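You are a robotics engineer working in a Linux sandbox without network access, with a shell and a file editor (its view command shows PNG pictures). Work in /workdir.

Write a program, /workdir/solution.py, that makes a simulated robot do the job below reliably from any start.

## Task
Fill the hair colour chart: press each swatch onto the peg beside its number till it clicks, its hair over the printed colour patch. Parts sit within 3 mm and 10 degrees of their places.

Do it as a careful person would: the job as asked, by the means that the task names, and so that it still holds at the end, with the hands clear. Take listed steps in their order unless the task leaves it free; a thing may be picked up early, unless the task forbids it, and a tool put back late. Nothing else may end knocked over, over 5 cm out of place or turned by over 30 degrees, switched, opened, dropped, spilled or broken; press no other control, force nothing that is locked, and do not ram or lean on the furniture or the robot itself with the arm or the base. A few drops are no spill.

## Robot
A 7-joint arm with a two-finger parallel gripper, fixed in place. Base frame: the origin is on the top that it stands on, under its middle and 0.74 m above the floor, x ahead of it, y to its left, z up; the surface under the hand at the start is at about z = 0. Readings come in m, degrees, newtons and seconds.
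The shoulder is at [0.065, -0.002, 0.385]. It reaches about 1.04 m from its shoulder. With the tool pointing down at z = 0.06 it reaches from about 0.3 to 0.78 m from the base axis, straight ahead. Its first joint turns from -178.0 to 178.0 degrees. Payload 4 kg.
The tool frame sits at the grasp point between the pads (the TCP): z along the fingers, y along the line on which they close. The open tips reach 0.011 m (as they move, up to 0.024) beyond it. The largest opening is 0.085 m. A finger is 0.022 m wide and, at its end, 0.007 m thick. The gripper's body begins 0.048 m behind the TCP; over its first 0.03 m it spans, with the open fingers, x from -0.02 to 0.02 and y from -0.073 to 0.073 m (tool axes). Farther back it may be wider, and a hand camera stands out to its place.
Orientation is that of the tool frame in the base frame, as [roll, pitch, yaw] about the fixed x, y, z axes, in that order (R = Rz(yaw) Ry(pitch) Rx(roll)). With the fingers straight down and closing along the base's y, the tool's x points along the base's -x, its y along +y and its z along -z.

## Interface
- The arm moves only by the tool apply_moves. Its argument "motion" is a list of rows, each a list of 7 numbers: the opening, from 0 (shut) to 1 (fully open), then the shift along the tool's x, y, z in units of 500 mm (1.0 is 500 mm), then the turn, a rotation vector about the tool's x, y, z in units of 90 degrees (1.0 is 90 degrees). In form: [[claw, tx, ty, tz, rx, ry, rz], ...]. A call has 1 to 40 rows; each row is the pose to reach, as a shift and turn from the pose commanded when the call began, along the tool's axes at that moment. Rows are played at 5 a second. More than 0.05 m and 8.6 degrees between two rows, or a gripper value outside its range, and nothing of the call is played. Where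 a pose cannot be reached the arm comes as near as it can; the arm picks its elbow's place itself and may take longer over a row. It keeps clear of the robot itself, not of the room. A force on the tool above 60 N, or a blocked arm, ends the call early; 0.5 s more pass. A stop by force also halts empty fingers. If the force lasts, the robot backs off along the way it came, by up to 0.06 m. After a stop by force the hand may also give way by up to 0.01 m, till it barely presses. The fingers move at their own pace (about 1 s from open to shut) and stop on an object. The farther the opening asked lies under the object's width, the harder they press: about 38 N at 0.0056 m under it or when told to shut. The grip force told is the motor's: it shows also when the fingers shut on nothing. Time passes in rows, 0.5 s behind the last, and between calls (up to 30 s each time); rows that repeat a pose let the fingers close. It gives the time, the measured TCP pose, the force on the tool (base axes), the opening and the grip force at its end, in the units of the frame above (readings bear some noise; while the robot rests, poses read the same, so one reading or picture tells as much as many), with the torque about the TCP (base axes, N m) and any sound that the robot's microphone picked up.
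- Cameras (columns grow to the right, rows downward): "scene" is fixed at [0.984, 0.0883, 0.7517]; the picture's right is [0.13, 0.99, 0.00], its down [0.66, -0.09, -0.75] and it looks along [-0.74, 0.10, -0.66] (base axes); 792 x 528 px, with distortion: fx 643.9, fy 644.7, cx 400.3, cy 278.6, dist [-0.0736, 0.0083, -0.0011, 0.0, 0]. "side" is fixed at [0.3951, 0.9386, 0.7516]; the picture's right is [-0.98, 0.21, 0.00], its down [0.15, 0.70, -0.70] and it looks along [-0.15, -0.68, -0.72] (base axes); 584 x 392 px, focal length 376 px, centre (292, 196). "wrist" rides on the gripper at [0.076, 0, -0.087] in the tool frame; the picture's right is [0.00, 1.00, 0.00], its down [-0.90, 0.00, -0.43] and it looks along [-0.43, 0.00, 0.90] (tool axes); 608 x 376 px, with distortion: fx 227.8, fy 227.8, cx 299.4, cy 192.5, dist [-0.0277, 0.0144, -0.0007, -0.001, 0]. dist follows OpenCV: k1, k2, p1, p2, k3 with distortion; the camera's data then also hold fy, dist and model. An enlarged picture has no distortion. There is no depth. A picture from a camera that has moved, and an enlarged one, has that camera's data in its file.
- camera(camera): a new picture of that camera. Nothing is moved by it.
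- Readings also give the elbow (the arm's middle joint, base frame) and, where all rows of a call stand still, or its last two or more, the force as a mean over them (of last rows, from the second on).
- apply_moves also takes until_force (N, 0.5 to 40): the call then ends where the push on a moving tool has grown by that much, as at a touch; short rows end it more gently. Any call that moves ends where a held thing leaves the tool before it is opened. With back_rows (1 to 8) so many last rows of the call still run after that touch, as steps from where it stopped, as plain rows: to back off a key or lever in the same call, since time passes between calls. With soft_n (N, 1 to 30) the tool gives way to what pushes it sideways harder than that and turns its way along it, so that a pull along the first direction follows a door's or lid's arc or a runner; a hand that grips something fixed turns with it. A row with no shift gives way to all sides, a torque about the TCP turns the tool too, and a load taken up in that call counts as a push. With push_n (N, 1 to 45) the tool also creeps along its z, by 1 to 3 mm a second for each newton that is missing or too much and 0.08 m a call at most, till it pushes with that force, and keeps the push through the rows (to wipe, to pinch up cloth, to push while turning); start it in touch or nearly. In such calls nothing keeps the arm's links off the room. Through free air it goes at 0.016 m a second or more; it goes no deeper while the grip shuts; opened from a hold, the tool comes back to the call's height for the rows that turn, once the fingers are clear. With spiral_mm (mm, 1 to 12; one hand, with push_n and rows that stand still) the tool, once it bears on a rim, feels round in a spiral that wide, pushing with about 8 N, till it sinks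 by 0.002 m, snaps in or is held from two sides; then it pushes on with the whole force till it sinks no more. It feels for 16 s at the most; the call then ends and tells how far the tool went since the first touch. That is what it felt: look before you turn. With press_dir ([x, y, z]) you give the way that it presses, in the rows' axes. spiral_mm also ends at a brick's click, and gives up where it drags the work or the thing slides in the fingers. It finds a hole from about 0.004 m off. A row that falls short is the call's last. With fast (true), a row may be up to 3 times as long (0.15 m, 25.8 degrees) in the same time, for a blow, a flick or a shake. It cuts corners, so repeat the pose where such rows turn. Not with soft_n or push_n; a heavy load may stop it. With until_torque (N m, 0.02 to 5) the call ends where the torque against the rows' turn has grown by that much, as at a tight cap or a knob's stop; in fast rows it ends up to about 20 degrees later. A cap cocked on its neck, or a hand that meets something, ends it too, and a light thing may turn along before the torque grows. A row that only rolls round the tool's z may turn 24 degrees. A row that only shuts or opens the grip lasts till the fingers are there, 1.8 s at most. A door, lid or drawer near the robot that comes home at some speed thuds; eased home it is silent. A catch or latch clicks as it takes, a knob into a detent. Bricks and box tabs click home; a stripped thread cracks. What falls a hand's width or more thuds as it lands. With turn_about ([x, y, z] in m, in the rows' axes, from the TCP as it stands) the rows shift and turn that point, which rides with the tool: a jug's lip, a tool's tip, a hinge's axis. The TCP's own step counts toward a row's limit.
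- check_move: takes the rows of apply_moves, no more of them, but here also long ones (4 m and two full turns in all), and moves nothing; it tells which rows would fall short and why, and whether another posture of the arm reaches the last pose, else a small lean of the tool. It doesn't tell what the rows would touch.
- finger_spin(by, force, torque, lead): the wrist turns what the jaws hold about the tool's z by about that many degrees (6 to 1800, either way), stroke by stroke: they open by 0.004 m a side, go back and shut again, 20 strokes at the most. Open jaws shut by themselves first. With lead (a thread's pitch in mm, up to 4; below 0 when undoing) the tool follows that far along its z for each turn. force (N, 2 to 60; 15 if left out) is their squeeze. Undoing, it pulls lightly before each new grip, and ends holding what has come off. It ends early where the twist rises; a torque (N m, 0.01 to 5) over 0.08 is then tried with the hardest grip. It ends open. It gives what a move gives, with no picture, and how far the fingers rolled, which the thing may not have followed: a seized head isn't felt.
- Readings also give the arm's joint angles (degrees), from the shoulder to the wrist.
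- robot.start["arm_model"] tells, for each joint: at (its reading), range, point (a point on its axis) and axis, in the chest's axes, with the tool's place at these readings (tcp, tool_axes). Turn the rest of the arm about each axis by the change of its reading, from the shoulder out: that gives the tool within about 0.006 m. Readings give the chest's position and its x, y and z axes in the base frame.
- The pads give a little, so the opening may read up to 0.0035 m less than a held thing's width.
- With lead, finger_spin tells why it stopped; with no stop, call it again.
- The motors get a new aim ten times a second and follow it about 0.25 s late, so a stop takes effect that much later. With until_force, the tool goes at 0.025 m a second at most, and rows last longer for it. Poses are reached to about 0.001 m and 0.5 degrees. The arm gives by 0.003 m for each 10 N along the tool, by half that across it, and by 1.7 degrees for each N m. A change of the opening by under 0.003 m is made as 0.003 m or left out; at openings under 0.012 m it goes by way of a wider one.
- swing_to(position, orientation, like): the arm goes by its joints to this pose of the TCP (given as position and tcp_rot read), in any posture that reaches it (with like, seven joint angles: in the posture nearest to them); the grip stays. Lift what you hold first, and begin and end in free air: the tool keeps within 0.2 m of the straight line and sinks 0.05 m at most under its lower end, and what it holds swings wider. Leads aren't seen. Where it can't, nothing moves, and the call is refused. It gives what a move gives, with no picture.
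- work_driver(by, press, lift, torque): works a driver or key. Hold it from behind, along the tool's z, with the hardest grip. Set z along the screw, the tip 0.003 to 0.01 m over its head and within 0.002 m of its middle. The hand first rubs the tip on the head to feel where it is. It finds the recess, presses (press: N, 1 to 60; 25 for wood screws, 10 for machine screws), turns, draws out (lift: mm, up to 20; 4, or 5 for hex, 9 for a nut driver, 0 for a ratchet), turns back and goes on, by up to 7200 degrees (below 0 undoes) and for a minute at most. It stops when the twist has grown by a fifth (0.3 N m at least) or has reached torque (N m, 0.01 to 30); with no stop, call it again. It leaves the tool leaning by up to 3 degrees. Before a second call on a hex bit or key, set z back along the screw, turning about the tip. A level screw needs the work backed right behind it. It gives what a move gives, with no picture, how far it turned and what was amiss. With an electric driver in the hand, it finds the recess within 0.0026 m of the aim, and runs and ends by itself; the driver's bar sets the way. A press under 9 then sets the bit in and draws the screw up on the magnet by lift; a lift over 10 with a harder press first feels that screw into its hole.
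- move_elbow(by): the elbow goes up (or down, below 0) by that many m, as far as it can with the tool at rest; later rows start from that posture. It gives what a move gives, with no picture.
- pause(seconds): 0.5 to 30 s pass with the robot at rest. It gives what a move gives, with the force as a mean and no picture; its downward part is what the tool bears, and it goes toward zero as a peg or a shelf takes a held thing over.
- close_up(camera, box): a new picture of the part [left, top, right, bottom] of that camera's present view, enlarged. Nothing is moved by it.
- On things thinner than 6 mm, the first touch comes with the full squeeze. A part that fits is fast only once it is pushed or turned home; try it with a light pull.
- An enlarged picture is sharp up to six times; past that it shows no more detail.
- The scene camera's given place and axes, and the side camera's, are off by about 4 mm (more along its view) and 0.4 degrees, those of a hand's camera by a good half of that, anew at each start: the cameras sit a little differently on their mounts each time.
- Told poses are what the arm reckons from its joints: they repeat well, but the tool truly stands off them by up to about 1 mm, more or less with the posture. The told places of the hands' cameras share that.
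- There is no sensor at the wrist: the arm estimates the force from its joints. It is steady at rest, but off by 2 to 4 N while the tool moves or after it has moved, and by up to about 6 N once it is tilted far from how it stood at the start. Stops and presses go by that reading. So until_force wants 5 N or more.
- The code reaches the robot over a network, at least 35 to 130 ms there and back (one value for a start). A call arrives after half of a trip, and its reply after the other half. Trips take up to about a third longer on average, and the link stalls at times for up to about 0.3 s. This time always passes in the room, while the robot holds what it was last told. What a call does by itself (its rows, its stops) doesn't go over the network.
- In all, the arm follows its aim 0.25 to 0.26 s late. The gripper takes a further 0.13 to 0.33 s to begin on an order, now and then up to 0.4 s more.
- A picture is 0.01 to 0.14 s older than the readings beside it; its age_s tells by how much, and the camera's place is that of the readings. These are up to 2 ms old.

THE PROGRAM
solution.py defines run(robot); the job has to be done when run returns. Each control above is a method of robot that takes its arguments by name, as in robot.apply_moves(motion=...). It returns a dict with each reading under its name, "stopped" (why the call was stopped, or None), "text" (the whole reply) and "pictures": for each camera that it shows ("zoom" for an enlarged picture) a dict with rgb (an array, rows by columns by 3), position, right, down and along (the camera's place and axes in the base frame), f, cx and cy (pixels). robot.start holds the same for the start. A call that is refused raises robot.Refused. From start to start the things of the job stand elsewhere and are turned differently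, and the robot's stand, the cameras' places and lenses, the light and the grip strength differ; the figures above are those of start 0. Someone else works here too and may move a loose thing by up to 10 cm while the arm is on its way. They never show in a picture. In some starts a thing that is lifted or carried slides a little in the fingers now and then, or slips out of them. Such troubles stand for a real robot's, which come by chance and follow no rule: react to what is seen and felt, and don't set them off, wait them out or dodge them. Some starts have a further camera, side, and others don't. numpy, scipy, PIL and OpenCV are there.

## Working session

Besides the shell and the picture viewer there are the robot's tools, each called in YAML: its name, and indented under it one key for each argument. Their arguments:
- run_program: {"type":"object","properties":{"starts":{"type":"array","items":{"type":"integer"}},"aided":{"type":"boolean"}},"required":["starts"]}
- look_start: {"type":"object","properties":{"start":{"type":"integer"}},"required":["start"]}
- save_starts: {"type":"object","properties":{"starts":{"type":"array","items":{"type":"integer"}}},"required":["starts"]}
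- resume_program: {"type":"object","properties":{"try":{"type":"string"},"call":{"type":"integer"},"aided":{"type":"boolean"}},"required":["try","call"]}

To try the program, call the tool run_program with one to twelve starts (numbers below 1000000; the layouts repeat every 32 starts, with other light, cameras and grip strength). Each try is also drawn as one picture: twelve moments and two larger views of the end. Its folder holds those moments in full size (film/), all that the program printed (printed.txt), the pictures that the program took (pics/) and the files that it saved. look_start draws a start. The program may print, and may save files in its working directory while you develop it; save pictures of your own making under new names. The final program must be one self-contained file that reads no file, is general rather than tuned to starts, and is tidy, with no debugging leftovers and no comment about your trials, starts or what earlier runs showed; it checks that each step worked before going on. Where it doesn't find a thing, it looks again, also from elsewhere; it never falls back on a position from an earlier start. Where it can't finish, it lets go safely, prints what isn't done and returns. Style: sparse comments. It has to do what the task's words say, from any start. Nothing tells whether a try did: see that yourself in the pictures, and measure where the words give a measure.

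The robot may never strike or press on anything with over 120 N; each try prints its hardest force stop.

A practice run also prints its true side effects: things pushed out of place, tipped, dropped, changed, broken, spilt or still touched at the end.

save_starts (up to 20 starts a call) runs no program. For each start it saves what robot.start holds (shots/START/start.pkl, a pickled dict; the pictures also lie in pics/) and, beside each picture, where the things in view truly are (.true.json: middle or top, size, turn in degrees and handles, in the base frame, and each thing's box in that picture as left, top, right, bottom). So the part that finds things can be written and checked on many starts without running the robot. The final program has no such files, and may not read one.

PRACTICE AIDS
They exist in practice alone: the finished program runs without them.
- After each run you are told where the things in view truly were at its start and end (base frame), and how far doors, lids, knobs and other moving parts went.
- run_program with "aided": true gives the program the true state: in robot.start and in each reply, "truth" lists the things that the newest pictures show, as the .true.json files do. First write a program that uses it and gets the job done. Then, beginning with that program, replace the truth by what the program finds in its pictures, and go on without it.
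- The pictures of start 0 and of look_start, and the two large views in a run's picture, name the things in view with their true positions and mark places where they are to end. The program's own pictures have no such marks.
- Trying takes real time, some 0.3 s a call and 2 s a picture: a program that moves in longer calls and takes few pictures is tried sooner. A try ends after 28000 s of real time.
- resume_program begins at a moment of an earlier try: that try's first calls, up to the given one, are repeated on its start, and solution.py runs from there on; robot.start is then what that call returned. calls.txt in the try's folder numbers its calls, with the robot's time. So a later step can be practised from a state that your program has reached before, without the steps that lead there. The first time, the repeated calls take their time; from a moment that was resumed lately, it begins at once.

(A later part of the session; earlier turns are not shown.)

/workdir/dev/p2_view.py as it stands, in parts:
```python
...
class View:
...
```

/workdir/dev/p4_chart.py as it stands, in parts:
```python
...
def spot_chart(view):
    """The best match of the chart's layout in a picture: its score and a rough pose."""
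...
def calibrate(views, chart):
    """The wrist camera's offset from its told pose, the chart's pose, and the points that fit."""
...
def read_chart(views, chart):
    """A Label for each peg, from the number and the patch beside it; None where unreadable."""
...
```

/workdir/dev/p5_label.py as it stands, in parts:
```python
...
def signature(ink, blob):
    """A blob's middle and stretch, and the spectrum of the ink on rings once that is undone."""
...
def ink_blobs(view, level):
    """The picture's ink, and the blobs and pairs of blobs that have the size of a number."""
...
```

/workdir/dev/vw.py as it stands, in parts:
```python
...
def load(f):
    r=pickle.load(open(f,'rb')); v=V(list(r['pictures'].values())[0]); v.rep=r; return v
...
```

```bash
cd /workdir; ls dev runs; cat dev/p1_base.py dev/p2_view.py
```

```text
dev:
base0.py
cal0.pkl
cal6.pkl
font.pkl
glyphs.pkl
glyphs4.pkl
lg.py
mkfont.py
mont.py
p1_base.py
p1_font.txt
p2_view.py
p3_arm.py
p4_chart.py
p5_label.py
pk.py
t1.py
t2.py
t3.py
t4.py
t5.py
t5b.py
t6.py
t7.py
t8.py
tab.pkl
vw.py
x_data.py
x_data2.py

runs:
003_start0
004_start0
005_start0
006_start19
006_start23
006_start4
006_start8
007_start19
007_start4
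"""Fills a hair colour chart: reads the numbers, then clicks each swatch onto its peg.

Chart and swatches share one kind of frame: x runs down the print (the way the hair
points), y to the print's right and z out of it. Poses are 4 x 4 matrices, in metres.
"""
import itertools

import cv2
import numpy as np
from scipy import ndimage
from scipy.spatial.transform import Rotation

MM = 0.001
UP = np.array([0.0, 0.0, 1.0])

CHART_HALF = np.array([95, 160]) * MM
CHART_THICK = 14 * MM
MAT_THICK = 8 * MM
PEGS = np.array([[-69 + 58 * r, -133 + 60 * c, 0] for r in range(3) for c in range(5)]) * MM
PEG_HEIGHT = 8 * MM
PATCH_AT, PATCH_HALF = np.array([25, 0]) * MM, np.array([13, 9]) * MM
NUMBER_AT = np.array([0.95, 28.55]) * MM

HEAD = np.array([18, 24, 16]) * MM
HAIR_END = 40 * MM

JAW_SPAN = 85 * MM
TIP = 23 * MM

# The typeface at its size on a swatch: outlines of x,y points in 0.05 mm, holes after '|'.
FIGURES = {
    '0': '-110,-8 -101,-42 -80,-62 -49,-74 8,-78 52,-73 85,-58 104,-35 109,-1 100,32 77,52 58,60 '
         '31,66 -14,68 -60,61 -88,47 -105,25 | -78,-10 -76,7 -67,17 -50,24 -23,28 46,25 70,15 '
         '77,-2 75,-18 67,-27 49,-33 29,-37 -25,-37 -51,-34 -69,-27',
    '1': '-109,-11 -74,-65 -43,-65 -74,-13 76,-13 76,-67 108,-67 108,79 76,79 76,29 -109,29',
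    '2': '-102,-43 -92,-57 -76,-70 -51,-77 -48,-37 -66,-30 -73,-23 -77,-12 -77,4 -69,20 -44,26 '
         '-20,13 25,-39 53,-66 77,-79 105,-79 105,69 72,69 72,-31 54,-21 7,36 -14,54 -36,64 '
         '-59,64 -77,60 -96,45 -107,19 -109,-14',
    '3': '-112,-12 -106,-37 -96,-57 -77,-72 -54,-79 -51,-40 -72,-31 -80,-14 -79,3 -70,18 -52,24 '
         '-33,20 -21,3 -19,-27 12,-27 12,1 19,18 32,28 57,28 72,16 77,-5 74,-22 62,-36 45,-41 '
         '49,-83 77,-73 95,-56 106,-30 108,2 104,27 96,45 85,57 67,67 40,71 18,63 3,46 -5,20 '
         '-14,42 -25,55 -41,63 -64,64 -87,56 -101,41 -109,18',
    '4': '-109,5 30,-86 61,-86 61,12 106,12 106,51 61,51 61,80 32,80 32,51 -109,51 | -70,12 '
         '32,12 32,-54 24,-48',
    '5': '-109,-65 12,-73 12,-35 -1,-14 -1,6 4,18 14,28 39,34 64,26 76,7 76,-12 72,-27 50,-40 '
         '53,-80 76,-72 95,-56 106,-29 109,5 100,37 85,58 63,70 33,75 3,70 -20,54 -33,29 -36,-1 '
         '-23,-32 -79,-29 -79,62 -109,62',
    '6': '-109,-3 -106,-22 -98,-41 -73,-64 -36,-75 10,-79 55,-72 85,-58 104,-32 109,2 102,32 '
         '86,55 61,67 29,71 -3,61 -19,48 -28,32 -31,3 -26,-17 -9,-40 -49,-34 -64,-26 -77,-13 '
         '-77,9 -68,20 -55,26 -61,64 -84,54 -99,41 -106,23 | -1,-12 -1,4 4,17 21,28 56,28 71,16 '
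         '76,4 76,-9 71,-20 61,-29 40,-36 24,-36 8,-29',
    '7': '-108,70 -108,-76 -75,-76 -75,32 -13,-9 22,-27 65,-41 106,-45 106,-2 66,2 31,11 -15,32 '
         '-76,69',
    '8': '-109,-14 -105,-35 -97,-51 -87,-64 -72,-72 -51,-75 -30,-70 -14,-56 -6,-36 3,-59 16,-72 '
         '34,-79 59,-79 83,-70 100,-50 108,-18 107,18 101,37 92,52 80,62 62,70 32,71 15,63 2,50 '
         '-6,28 -16,48 -30,61 -55,67 -80,61 -98,45 -107,19 | 7,-12 10,14 24,27 41,29 64,27 80,13 '
         '81,-15 74,-28 61,-37 28,-37 14,-27 | -81,-17 -81,7 -71,20 -58,24 -41,24 -28,19 -20,8 '
         '-19,-16 -31,-29 -46,-34 -59,-33 -71,-28',
    '9': '-112,-10 -105,-42 -88,-64 -64,-76 -33,-80 -5,-73 9,-65 25,-45 30,-25 30,-9 25,9 7,31 '
         '46,25 63,16 73,3 75,-10 73,-21 66,-30 52,-38 58,-75 82,-65 96,-51 104,-33 107,-2 97,31 '
         '71,55 32,67 -18,70 -61,63 -90,48 -107,24 | -79,-12 -79,1 -73,14 -54,25 -26,27 -11,20 '
         '-3,10 1,-2 0,-14 -6,-27 -25,-37 -47,-38 -61,-35 -74,-25',
}
FIGURE_PITCH = 8.6 * MM
CHART_TYPE_SCALE = {1: 1.8, 2: 1.41}

# Each label is set a little differently: extra height and width (%), and shift to the right (mm).
LABEL_SETTING = {
    '1': (0.2, -0.6, -0.17), '4': (0.7, 1.5, 0.09), '7': (1.4, 2.3, 0.02),
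    '8': (0.0, -0.2, 0.07), '10': (-1.2, 1.9, -0.10), '26': (0.0, -0.3, 0.01),
    '34': (-0.5, -0.2, 0.02), '39': (0.0, -0.2, 0.01), '45': (0.0, -0.1, -0.01),
    '48': (-0.1, -0.6, 0.02), '52': (-0.6, 0.1, -0.02), '57': (0.0, 0.9, -0.04),
    '63': (0.0, -0.3, 0.01), '71': (0.3, 1.2, -0.06), '75': (0.1, 0.7, -0.04),
}


# ---------------------------------------------------------------- geometry

def pose(at=(0, 0, 0), turn=(0, 0, 0)):
    T = np.eye(4)
    T[:3, :3] = cv2.Rodrigues(np.radians(np.asarray(turn, float)))[0]
    T[:3, 3] = at
    return T


def turn_of(T):
    return Rotation.from_matrix(T[:3, :3]).as_rotvec(degrees=True)


def inverse(T):
    return np.linalg.inv(T)


def carry(T, points):
    return np.asarray(points) @ T[:3, :3].T + T[:3, 3]


def raised(T, by):
    return pose([0, 0, by]) @ T


def unit(v):
    return v / (np.linalg.norm(v, axis=-1, keepdims=True) + 1e-12)


def wrap(degrees):
    return (degrees + 180) % 360 - 180


def turn_between(a, b):
    axis = np.cross(a, b)
    return unit(axis) * np.degrees(np.arctan2(np.linalg.norm(axis), np.dot(a, b)))


def angle(a, b):
    return np.degrees(np.arccos(np.clip(np.dot(a, b), -1, 1)))


def gap(A, B):
    """Distance and angle between two poses."""
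    return np.linalg.norm(A[:3, 3] - B[:3, 3]), np.linalg.norm(turn_of(inverse(A) @ B))


def flat(xy, z=0.0):
    xy = np.asarray(xy, float)
    return np.concatenate([xy, np.full(xy.shape[:-1] + (1,), z)], -1)


def lattice(*axes):
    return np.stack(np.meshgrid(*axes, indexing='ij'), -1)


DOWN = pose(turn=[0, 180, 0])


# ---------------------------------------------------------------- pictures

class View:
    def __init__(self, picture, mount=np.eye(4)):
        axes = np.array([picture[k] for k in ('right', 'down', 'along')]).T
        self.told = pose(picture['position'], turn_of(axes))
        self.T = self.told @ mount
        self.f = np.array([picture['f'], picture.get('fy', picture['f'])])
        self.centre = np.array([picture['cx'], picture['cy']]) - 0.5
        self.dist = np.array(picture.get('dist', np.zeros(5)), float)
        self.rgb = np.asarray(picture['rgb'], np.float32)
        self.white = self.rgb.min(2)
        self.size = np.array(self.white.shape[::-1])

    def pixels(self, local):
        depth = np.maximum(local[..., 2], 1e-6)
        x, y = np.clip(local[..., 0] / depth, -2, 2), np.clip(local[..., 1] / depth, -2, 2)
        if self.dist.any():
            k1, k2, p1, p2, k3 = self.dist
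            r = np.minimum(x * x + y * y, 3)
            g = 1 + r * (k1 + r * (k2 + r * k3))
            x, y = (x * g + 2 * p1 * x * y + p2 * (r + 2 * x * x),
                    y * g + 2 * p2 * x * y + p1 * (r + 2 * y * y))
        return np.stack([x, y], -1) * self.f + self.centre

    def project(self, points):
        return self.pixels(carry(inverse(self.T), points))

    def rays(self, pixels):
        """Directions in the camera's frame, with a depth of one."""
        xy = ((np.asarray(pixels, float) - self.centre) / self.f).reshape(-1, 1, 2)
        return flat(cv2.undistortPoints(xy, np.eye(3), self.dist)[:, 0])

    def holds(self, pixels, border=1):
        return ((pixels >= border) & (pixels <= self.size - 1 - border)).all(-1)


def sample(image, pixels):
    grid = pixels.astype(np.float32).reshape(-1, pixels.shape[-2], 2)
    values = cv2.remap(image, grid, None, cv2.INTER_LINEAR)
    return values.reshape(pixels.shape[:-1] + image.shape[2:])


def correlation(a, b):
    return float(unit(np.ravel(a) - np.mean(a)) @ unit(np.ravel(b) - np.mean(b)))


class Print:
    """Dark shapes on a light plane, held as points and outward normals along their outlines."""

    def __init__(self, outlines, spacing, z=0.0):
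        self.outlines = outlines
        points, normals = [], []
        for outline in outlines:
            sides = np.roll(outline, -1, 0) - outline
            ends = np.cumsum(np.linalg.norm(sides, axis=1))
            along = np.arange(spacing / 2, ends[-1], spacing)
            k = np.searchsorted(ends, along)
            points.append(outline[k] + sides[k] - unit(sides[k]) * (ends[k] - along)[:, None])
            normals.append(unit(sides[k])[:, ::-1] * [1, -1])
        self.points, self.normals = flat(np.vstack(points), z), flat(np.vstack(normals))

    def edges(self, view, T, reach):
        """The outline points found in the view, each with its plane of sight (per pixel)."""
        steps = np.linspace(-1, 1, 25) * reach
        at, out = carry(T, self.points), self.normals @ T[:3, :3].T
        pixels = view.pixels(at[:, None] + out[:, None] * steps[:, None])
        light = sample(view.white, pixels)
        slope = ndimage.gaussian_filter1d(light, 1.0, axis=1, order=1, mode='nearest')
        peak = (slope * (1 - 0.5 * (steps / reach) ** 2)).argmax(1)
        near = np.abs(np.arange(len(steps)) - peak[:, None]) <= 6
        rise = (np.maximum(slope, 0) * near).sum(1)
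        weight = np.maximum(slope - 0.5 * slope[np.arange(len(peak)), peak][:, None], 0) * near
        shift = weight @ steps / (weight.sum(1) + 1e-9)
        found = (view.holds(pixels).all(1) & (peak > 1) & (peak < len(steps) - 2)
                 & (rise > np.maximum(12, 0.1 * light.max(1))))
        seen = at + out * shift[:, None]
        planes = unit(np.cross(seen, np.cross(T[:3, 2], out)))
        planes *= (np.sign((planes * out).sum(1)) * view.f[0] / at[:, 2])[:, None]
        return self.points[found], planes[found]


def fit(views, prints, place, spread, reaches):
    """Fits x so that each print, at place(x)[i] in view i's frame, lies on the edges seen.

    spread is how far each number is expected to be off zero. Returns x and, for each view,
    how many outline points lie on an edge.
    """
    spread = np.asarray(spread, float)
    n = len(spread)
    x = np.zeros(n + len(views))
    for reach in reaches:
        edges = [p.edges(v, T, reach) for v, p, T in zip(views, prints, place(x[:n] * spread))]
        owner = np.concatenate([np.full(len(e[0]), i) for i, e in enumerate(edges)])
        per_metre = np.concatenate([np.linalg.norm(e[1], axis=1) for e in edges])
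        slack = np.maximum(0.35, 0.15 * reach * per_metre)
        bleed = 0.5 * np.eye(len(views))[owner]

        def misses(y):
            return np.concatenate([(carry(T, points) * planes).sum(1)
                                   for T, (points, planes) in zip(place(y * spread), edges)])

        for widen in (3, 1.5, 1):
            base = misses(x[:n])
            J = np.column_stack([(misses(x[:n] + 1e-4 * e) - base) / 1e-4 for e in np.eye(n)]
                                + [bleed])
            miss = base + bleed @ x[n:]
            weight = 1 / (1 + (miss / (slack * widen)) ** 2) ** 2
            x -= np.linalg.solve(J.T * weight @ J + np.eye(len(x)), J.T @ (weight * miss) + x)
    hits = np.abs(misses(x[:n]) + bleed @ x[n:]) < np.maximum(0.6, 0.2 * MM * per_metre)
    return x[:n] * spread, np.bincount(owner[hits], minlength=len(views))


def fit_pose(views, prints, T, spread, reaches):
    starts = [inverse(view.T) @ T for view in views]

    def place(x):
        step = pose(x[:3], x[3:])
        return [start @ step for start in starts]

    x, hits = fit(views, prints, place, spread, reaches)
    return T @ pose(x[:3], x[3:]), hits


def rectangle(middle, half):
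    return middle + half * np.array([[-1, -1], [1, -1], [1, 1], [-1, 1]])
```

```bash
cd /workdir; cat dev/p3_arm.py dev/p4_chart.py dev/p5_label.py dev/t8.py
```

```text
# ---------------------------------------------------------------- the arm

class Setback(Exception):
    pass


class Arm:
    def __init__(self, robot):
        self.robot = robot
        self.note(robot.start)
        self.opening = min(JAW_SPAN, self.state['width'])
        self.told_camera = inverse(self.T) @ View(robot.start['pictures']['wrist']).told
        self.mount = np.eye(4)

        model = robot.start['arm_model']
        axes = np.array(robot.start['chest axes'])
        joints = np.array(model['point'] + [model['tcp']]) @ axes + robot.start['chest position']
        self.shoulder = np.array([*joints[0, :2], joints[1, 2]])
        self.hand_length = np.linalg.norm(joints[7] - joints[5])
        elbow = np.array(model['axis'][3]) @ axes
        self.far, self.near = (
            np.linalg.norm(carry(pose(joints[3], elbow * (end - model['at'][3])),
                                 joints[5] - joints[3]) - joints[1])
            for end in model['range'][3])

    def note(self, reply):
        self.state = reply
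        turn = Rotation.from_euler('xyz', reply['tcp_rot'], degrees=True)
        self.T = pose(reply['position'], turn.as_rotvec(degrees=True))
        return reply

    @property
    def camera(self):
        return self.told_camera @ self.mount

    def wrist(self, T):
        return T[:3, 3] - self.hand_length * T[:3, 2] - self.shoulder

    def polar(self, T):
        """Wrist radius and bearing, tool height, lean (two numbers) and the last joint's twist."""
        wrist = self.wrist(T)
        bearing = np.degrees(np.arctan2(wrist[1], wrist[0]))
        local = pose(turn=[0, 0, -bearing]) @ T
        lean = turn_between(-UP, local[:3, 2])
        level = pose(turn=-lean) @ local
        twist = np.degrees(np.arctan2(level[1, 0], level[0, 0]))
        return np.array([np.hypot(*wrist[:2]), bearing, T[2, 3], *lean[:2], twist])

    def from_polar(self, q):
        radius, bearing, z, lean_x, lean_y, twist = q
        swing = pose(turn=[0, 0, bearing])
        T = swing @ pose(turn=[lean_x, lean_y, 0]) @ pose(turn=[0, 0, twist + 180]) @ DOWN
        T[:2, 3] = self.shoulder[:2] + radius * swing[:2, 0] + self.hand_length * T[:2, 2]
        T[2, 3] = z
        return T

    def within_reach(self, T):
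        return self.near + 10 * MM < np.linalg.norm(self.wrist(T)) < self.far - 15 * MM

    def twist(self):
        joints = self.state['joint angles']
        felt = joints[6] + joints[4] * np.cos(np.radians(joints[5]))
        return felt + wrap(self.polar(self.T)[5] - felt)

    def route(self, stops, stride=45 * MM, turn=8.0):
        """Poses, one for each row, that lead round the base through the stops."""
        knots = [np.append(self.polar(self.T)[:5], self.twist())]
        for T in stops:
            q = self.polar(T)
            if abs(wrap(q[5] - knots[-1][5])) < 10:
                q[5] = knots[-1][5] + wrap(q[5] - knots[-1][5])
            knots.append(q)
        path = []
        for a, b in zip(knots, knots[1:]):
            probes = [self.from_polar(q) for q in np.linspace(a, b, 7)]
            need = 6 * max(max(np.divide(gap(A, B), (stride, turn)))
                           for A, B in zip(probes, probes[1:]))
            count = max(1, int(np.ceil(need)))
            path += [self.from_polar(q) for q in np.linspace(a, b, count + 1)[1:]]
        return path

    def rows(self, path):
        steps = [inverse(self.T) @ T for T in path]
        return [[float(v) for v in (self.opening / JAW_SPAN, *S[:3, 3] / 0.5, *turn_of(S) / 90)]
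                for S in steps]

    def can_follow(self, path):
        keep = np.unique(np.linspace(0, len(path) - 1, 40).round().astype(int))
        try:
            reply = self.robot.check_move(motion=self.rows([path[k] for k in keep]))
        except self.robot.Refused:
            return False
        return 'fall short' not in reply['text']

    def play(self, path, **options):
        return self.note(self.robot.apply_moves(motion=self.rows(path), **options))

    def follow(self, path, **options):
        for k in range(0, len(path), 40):
            part = path[k:k + 40]
            reply = self.play(part, **options)
            distance, turn = gap(self.T, part[-1])
            if reply['stopped'] or distance > 5 * MM or turn > 3:
                raise Setback(reply['stopped'] or 'the arm fell short')

    def grip(self, opening):
        self.opening = opening
        return self.play([self.T])['width']

    def vantage(self, target, heading, distance, pitch=0.0):
        """A pose in reach from which the wrist camera sees the target clear of the fingers."""
        outward = unit(flat((target - self.shoulder)[:2]))
        sight = pose(turn=[0, -8, 0])[:3, 2]
        for lean in sorted(range(-40, 41, 4), key=abs):
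            T = (pose(turn=lean * np.cross(UP, outward)) @ pose(turn=[0, 0, heading])
                 @ DOWN @ pose(turn=[0, -pitch, 0]))
            T[:3, 3] = target - T[:3, :3] @ (self.camera[:3, 3] + distance * sight)
            if self.within_reach(T):
                return T
        return None

    def look(self, target=None, half=None):
        """A wrist picture: the whole one, or one that spans half above and below the target."""
        if target is None:
            picture = self.robot.camera(camera='wrist')['pictures']['wrist']
        else:
            lens = View(self.robot.start['pictures']['wrist'])
            local = carry(inverse(self.T @ self.camera), target)
            span = lens.size * np.clip(2 * half * lens.f[1] / local[2] / lens.size[1], 1 / 6, 1)
            corner = np.clip(lens.pixels(local) - span / 2, 0, lens.size - span)
            box = [int(round(v)) for v in (*corner, *(corner + span))]
            picture = self.robot.close_up(camera='wrist', box=box)['pictures']['zoom']
        view = View(picture, self.mount)
        self.T = view.tool = view.told @ inverse(self.told_camera)
        return view


# ---------------------------------------------------------------- the chart

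def spot_chart(view):
    """The best match of the chart's layout in a picture: its score and a rough pose."""
    step, count = 4 * MM, 220
    cells = lattice(np.arange(-26, 27) * step, np.arange(-42, 43) * step)

    def box(middle, half):
        return np.clip((half - np.abs(cells - middle)) / step + 0.5, 0, 1).prod(-1)

    layout = 0.45 + 0.55 * box(0, CHART_HALF)
    for peg in PEGS[:, :2]:
        layout -= 0.7 * box(peg + PATCH_AT, PATCH_HALF)
        layout -= 0.35 * box(peg + NUMBER_AT, np.array([8, 11]) * MM)
        layout -= 0.25 * box(peg, np.array([5, 6]) * MM)
    layout = cv2.GaussianBlur(layout.astype(np.float32), (0, 0), 0.7)

    z = MAT_THICK + CHART_THICK
    axis = np.arange(-count, count + 1) * step
    plan = sample(cv2.GaussianBlur(view.white, (0, 0), 1), view.project(flat(lattice(axis, axis), z)))
    plan += 20 * (plan == 0) * (np.indices(plan.shape).sum(0) // 3 % 2).astype(np.float32)
    best = (-1, None)
    for heading in range(0, 180, 3):
        spin = cv2.getRotationMatrix2D((count, count), -heading, 1)
        turned = cv2.warpAffine(plan, spin, plan.shape, borderMode=cv2.BORDER_REFLECT)
        for extra, pattern in ((0, layout), (180, layout[::-1, ::-1])):
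            scores = cv2.matchTemplate(turned, pattern, cv2.TM_CCOEFF_NORMED)
            _, score, _, corner = cv2.minMaxLoc(scores)
            if score > best[0]:
                middle = (np.array(corner[::-1]) + np.array(layout.shape) // 2 - count) * step
                best = (score, pose(turn=[0, 0, heading]) @ pose(flat(middle, z), [0, 0, extra]))
    return best


def patch_outline(peg):
    return rectangle(peg[:2] + PATCH_AT, PATCH_HALF)


def number_outlines(number):
    return [o * CHART_TYPE_SCALE[len(number)] for o in typeset(number)]


def calibrate(views, chart):
    """The wrist camera's offset from its told pose, the chart's pose, and the points that fit."""
    def place(x):
        mount, T = pose(x[:3], x[3:6]), chart @ pose(x[6:9], x[9:])
        return [inverse(view.told @ mount) @ T for view in views]

    patches = Print([patch_outline(peg) for peg in PEGS], 2.9 * MM)
    x, hits = fit(views, [patches] * len(views), place,
                  [4 * MM] * 3 + [0.4] * 3 + [10 * MM, 10 * MM, 3 * MM, 0.1, 0.1, 3],
                  np.array([8, 8, 5, 3, 1.5, 1.5]) * MM)
    return pose(x[:3], x[3:6]), chart @ pose(x[6:9], x[9:]), hits


def read_chart(views, chart):
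    """A Label for each peg, from the number and the patch beside it; None where unreadable."""
    numbers = [str(n) for n in range(1, 100)]
    drawn = [render(number_outlines(n), np.array([11, 14]) * MM, 0.5 * MM) for n in numbers]
    inks = np.array([cv2.GaussianBlur(ink, (0, 0), 1).ravel() for ink, _ in drawn])
    inks = unit(inks - inks.mean(1, keepdims=True))
    grid = drawn[0][1]
    labels = []
    for peg in PEGS:
        scores, colours = [], []
        for view in views:
            text = view.project(carry(chart, peg + flat(NUMBER_AT) + grid))
            patch = view.project(carry(chart, peg + flat(PATCH_AT) + 0.45 * grid))
            if view.holds(text).all() and view.holds(patch).all():
                seen = sample(view.white, text).ravel()
                scores.append(inks @ unit(seen.mean() - seen))
                colours.append(tint(np.median(sample(view.rgb, patch), (0, 1)),
                                    np.percentile(sample(view.rgb, text), 75, (0, 1))))
        readable = scores and np.max(scores) > 0.85
        labels.append(Label(numbers[np.max(scores, 0).argmax()], np.median(colours, 0))
                      if readable else None)
    return labels


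# ---------------------------------------------------------------- the swatches

def typeset(number):
    outlines = []
    for k, figure in enumerate(number):
        for text in FIGURES[figure].split('|'):
            points = np.array([p.split(',') for p in text.split()], float) * 0.05 * MM
            outlines.append(points + [0, (k - (len(number) - 1) / 2) * FIGURE_PITCH])
    return outlines


def render(outlines, half, step):
    """The ink on a grid round the origin, and the grid's points."""
    count = np.round(np.asarray(half) / step).astype(int)
    canvas = np.zeros(4 * (2 * count + 1), np.uint8)
    corners = [np.round(((o / step + count) * 4 + 1.5)[:, ::-1] * 16).astype(np.int32)
               for o in outlines]
    cv2.fillPoly(canvas, corners, 1, shift=4)
    ink = cv2.resize(canvas.astype(np.float32), None, fx=0.25, fy=0.25, interpolation=cv2.INTER_AREA)
    return ink, flat(lattice(*(np.arange(-n, n + 1) * step for n in count)))


def signature(ink, blob):
    """A blob's middle and stretch, and the spectrum of the ink on rings once that is undone."""
    values, vectors = np.linalg.eigh(np.cov(blob.T))
    stretch = vectors * np.sqrt(np.maximum(values, 1e-6)) @ vectors.T
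    turns = np.radians(np.arange(0, 360, 3))
    rings = np.linspace(0.3, 2.3, 11)[:, None, None] * np.stack([np.cos(turns), np.sin(turns)], -1)
    seen = sample(ink, (blob.mean(0) + rings @ stretch)[..., ::-1])
    seen = (seen - seen.mean()) * np.sqrt(rings[:, :1, 0])
    return blob.mean(0), stretch, np.fft.rfft(seen / (np.linalg.norm(seen) + 1e-9))


def tint(colour, paper):
    return np.log(colour / np.maximum(paper, 1) + 0.05)


class Label(Print):
    """The number on a swatch's head, and the colour that its hair should have."""
    ON_HEAD = pose([0, 0, HEAD[2]])
    HAIR = lattice([19, 23, 27, 31], [-4, 0, 4], [7]).reshape(-1, 3) * MM

    def __init__(self, number, colour):
        taller, wider, shift = LABEL_SETTING.get(number, (0, 0, 0))
        super().__init__([o * [1 + taller / 100, 1 + wider / 100] + [0, shift * MM]
                          for o in typeset(number)], 0.5 * MM)
        self.number, self.colour = number, colour
        step = 0.3 * MM
        ink, self.grid = render(self.outlines, HEAD[:2] / 2 - 1.8 * MM, step)
        self.ink = cv2.GaussianBlur(ink, (0, 0), 1.2)
        middle, stretch, self.spectrum = signature(self.ink, np.argwhere(ink > 0.5))
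        self.middle, self.stretch = self.grid[0, 0] + flat(middle * step), stretch * step

    def poses(self, view, middle, affine):
        """The two poses, mirrored about the line of sight, that give this shape in the view."""
        spots = middle + np.vstack([[0, 0], affine.T * MM])
        rays = unit(view.rays(spots[:, ::-1]))
        slopes = (rays[1:] - rays[0]) / MM
        sides, sizes, _ = np.linalg.svd(slopes)
        sink = np.sqrt(1 - (sizes[1] / sizes[0]) ** 2) * sides[:, 1]
        for sign in (1, -1):
            x, y = slopes / sizes[0] + sign * np.outer(sink, rays[0])
            turn = turn_of(np.column_stack([x, y, np.cross(x, y)]))
            yield view.T @ pose(rays[0] / sizes[0], turn) @ pose(-self.middle)

    def likeness(self, view, T):
        seen = sample(view.white, view.project(carry(T, self.grid)))
        seen = cv2.GaussianBlur(seen, (0, 0), 0.8)
        paper = cv2.morphologyEx(seen, cv2.MORPH_CLOSE, np.ones((17, 17), np.uint8))
        return correlation(-seen / (paper + 5), self.ink)

    def colour_miss(self, view, T):
        pixels = view.project(carry(T @ inverse(self.ON_HEAD), self.HAIR))
        pixels = pixels[view.holds(pixels)]
        if len(pixels) < 3:
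            return 0.35
        paper = np.percentile(sample(view.rgb, view.project(carry(T, self.grid[::3, ::3]))), 75, (0, 1))
        miss = tint(np.median(sample(view.rgb, pixels), 0), paper) - self.colour
        return np.linalg.norm(miss - miss.mean()) + 0.3 * abs(miss.mean())


class Sighting:
    """A swatch in one view, with the one or two poses that fit, each with its likeness."""

    def __init__(self, label, view, fits):
        fits = sorted(fits, key=lambda f: -f[0])
        self.number, self.likeness = label.number, fits[0][0]
        self.options = [(score, T @ inverse(Label.ON_HEAD)) for score, T in fits]
        self.colour_miss = min(label.colour_miss(view, T) for _, T in fits)
        self.merit = self.likeness - 0.1 * self.colour_miss
        self.at = fits[0][1][:3, 3]
        self.sight = unit(self.at - view.T[:3, 3])
        self.grain = np.linalg.norm(self.at - view.T[:3, 3]) / view.f[0]
        self.T = self.options[0][1]


def ink_blobs(view, level):
    """The picture's ink, and the blobs and pairs of blobs that have the size of a number."""
    def per_mm(pixels):
        sinking = np.maximum(-(view.rays(pixels) @ view.T[2, :3]), 0.05)
        return view.f[0] * MM * sinking / (view.T[2, 3] - level)

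    scale = per_mm(view.size / 2)[0]
    kernel = np.ones((2 * int(2.6 * scale + 1) + 1,) * 2, np.uint8)
    smooth = cv2.GaussianBlur(view.rgb.mean(2), (0, 0), max(0.4, 0.15 * scale))
    ink = 1 - (smooth + 8) / (cv2.morphologyEx(smooth, cv2.MORPH_CLOSE, kernel) + 8)
    mask = ink > np.maximum(0.5 * cv2.dilate(ink, kernel), 0.13)
    _, parts, stats, middles = cv2.connectedComponentsWithStats(mask.astype(np.uint8))
    middles = np.nan_to_num(middles)
    scales = per_mm(middles)
    areas, lengths = stats[:, 4] / scales ** 2, stats[:, 2:4].max(1) / scales
    blobs = {}
    for k in np.flatnonzero((areas > 6) & (areas < 170) & (lengths < 30) & (stats[:, 4] > 12)):
        left, top, width, height = stats[k, :4]
        blobs[k] = np.argwhere(parts[top:top + height, left:left + width] == k) + [top, left]
    pairs = [np.vstack([blobs[a], blobs[b]]) for a, b in itertools.combinations(blobs, 2)
             if np.hypot(*(middles[a] - middles[b])) < 12.5 * scales[a]]
    return cv2.GaussianBlur(ink, (0, 0), 0.25 * scale), list(blobs.values()) + pairs


def read_labels(view, labels, level, heights):
    """Swatches whose labels show in the view, near the height level and within heights."""
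    ink, blobs = ink_blobs(view, level)
    spectra = np.conj([label.spectrum for label in labels])
    eye = view.T[:3, 3]
    found = []
    for blob in blobs:
        middle, stretch, spectrum = signature(ink, blob)
        match = np.fft.irfft((spectra * spectrum).sum(1))
        peaks = ((match == ndimage.maximum_filter1d(match, 15, mode='wrap'))
                 & (match > max(0.62, match.max() - 0.12)))
        for k, turn in sorted(np.argwhere(peaks), key=lambda p: -match[tuple(p)])[:3]:
            label, fits = labels[k], []
            affine = stretch @ pose(turn=[0, 0, 3 * turn])[:2, :2] @ inverse(label.stretch)
            for T in label.poses(view, middle, affine):
                factor = (eye[2] - np.clip(T[2, 3], *heights)) / max(eye[2] - T[2, 3], MM)
                T[:3, 3] = eye + factor * (T[:3, 3] - eye)
                if abs(factor - 1) < 0.15 and label.likeness(view, T) > 0.6:
                    T, _ = fit_pose([view], [label], T, [6 * MM] * 3 + [15] * 3,
                                    np.array([1.4, 1.1, 1.1]) * MM)
                    fits.append((label.likeness(view, T), T))
            fits = [(score, T) for score, T in fits
                    if score > 0.84 and heights[0] - 8 * MM < T[2, 3] < heights[1] + 8 * MM]
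            if fits:
                found.append(Sighting(label, view, fits))
    best = []
    for s in sorted(found, key=lambda s: -s.merit):
        if s.merit > 0.83 and all(s.number != o.number and np.linalg.norm(s.at - o.at) > 12 * MM
                                  for o in best):
            best.append(s)
    return best


exec(''.join(open(f).read() for f in ('p1_base.py','p2_view.py','p4_chart.py','p5_label.py')))
import pickle,time,sys
np.set_printoptions(suppress=True,linewidth=160)
NUM=dict(zip('1 4 7 8 10 26 34 39 45 48 52 57 63 71 75'.split(),'black chestnut ash golden blonde cherry copper honey slate silver rose violet navy lagoon moss'.split()))
for run in sys.argv[1:]:
    L=pickle.load(open(f'../runs/{run}/log.pkl','rb')); TR={t['name'].split()[0]:t for t in L['truth']}
    vs=[View(p) for n,p in L['log'] if n=='chart']
    M,C,h=calibrate(vs,spot_chart(vs[0])[1])
    labels=read_chart([View(p,M) for n,p in L['log'] if n=='chart'],C); print(run,[l and l.number for l in labels])
    seen=set(); st=[]
    for k,(n,p) in enumerate(L['log']):
        if n[0]=='g': continue
        t=time.process_time(); ss=read_labels(View(p,M),labels,0.023,(0.01,0.055)); dt=time.process_time()-t
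        o=[]
        for s in ss:
            tr=TR[NUM[s.number]]
            e=[(np.linalg.norm(carry(T,[.0155,0,.008])-tr['centre'])*1e3,abs(angle(T[:3,2],UP)-tr['tilt']),sc) for sc,T in s.options]
            j=int(np.argmin([a+b/3 for a,b,_ in e]))
            o.append(f"{s.number}({s.likeness:.2f} c{s.colour_miss:.2f} {e[j][0]:.0f}mm {e[j][1]:.0f}d{'*%.3f'%(e[0][2]-e[j][2]) if j and e[0][1]>e[1][1]+5 else ''})")
            if n=='tile': seen.add(s.number)
        if not n.startswith('top') and (ss or n!='chart'): print(' ',k,n,f'{dt:.2f}s',' '.join(o))
    print('  missing',set(NUM)-seen)
```

```bash
cd /workdir/dev; cat > t9.py <<'E'
exec(''.join(open(f).read() for f in ('p1_base.py','p2_view.py','p4_chart.py','p5_label.py')))
import pickle,time,sys
np.set_printoptions(suppress=True,linewidth=160,precision=3)
run='006_start19'
L=pickle.load(open(f'../runs/{run}/log.pkl','rb')); TR={t['name'].split()[0]:t for t in L['truth']}
print([(i,n) for i,(n,p) in enumerate(L['log'])])
vs=[View(p) for n,p in L['log'] if n=='chart']
M,C,h=calibrate(vs,spot_chart(vs[0])[1])
labels=read_chart([View(p,M) for n,p in L['log'] if n=='chart'],C)
p=[p for n,p in L['log'] if n=='tile'][0]
v=View(p,M)
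ink,blobs=ink_blobs(v,0.023)
print(len(blobs),v.size,v.f)
im=v.rgb.copy()
for b in blobs: im[b[:,0],b[:,1]]=(255,0,0)
cv2.imwrite('../v/m.png',np.vstack([im[...,::-1],np.dstack([ink*255]*3)]))
spectra = np.conj([label.spectrum for label in labels])
for b in blobs:
    m,s,sp=signature(ink,b)
    match=np.fft.irfft((spectra*sp).sum(1))
    k,t=np.unravel_index(match.argmax(),match.shape)
    print(m,labels[k].number,t*3,match.max())
E
python3 t9.py
```

```text
[(0, 'chart'), (1, 'chart'), (2, 'wide'), (3, 'tile'), (4, 'wide'), (5, 'tile'), (6, 'chart'), (7, 'chart'), (8, 'wide'), (9, 'tile'), (10, 'wide'), (11, 'tile'), (12, 'near_rose'), (13, 'near_honey'), (14, 'near_silver')]
1 [608 378] [445.5 445.5]
[ 36.944 108.   ] 7 294 0.6796929751238937[ WARN:0@0.999] global loadsave.cpp:1063 imwrite_ Unsupported depth image for selected encoder is fallbacked to CV_8U.
```

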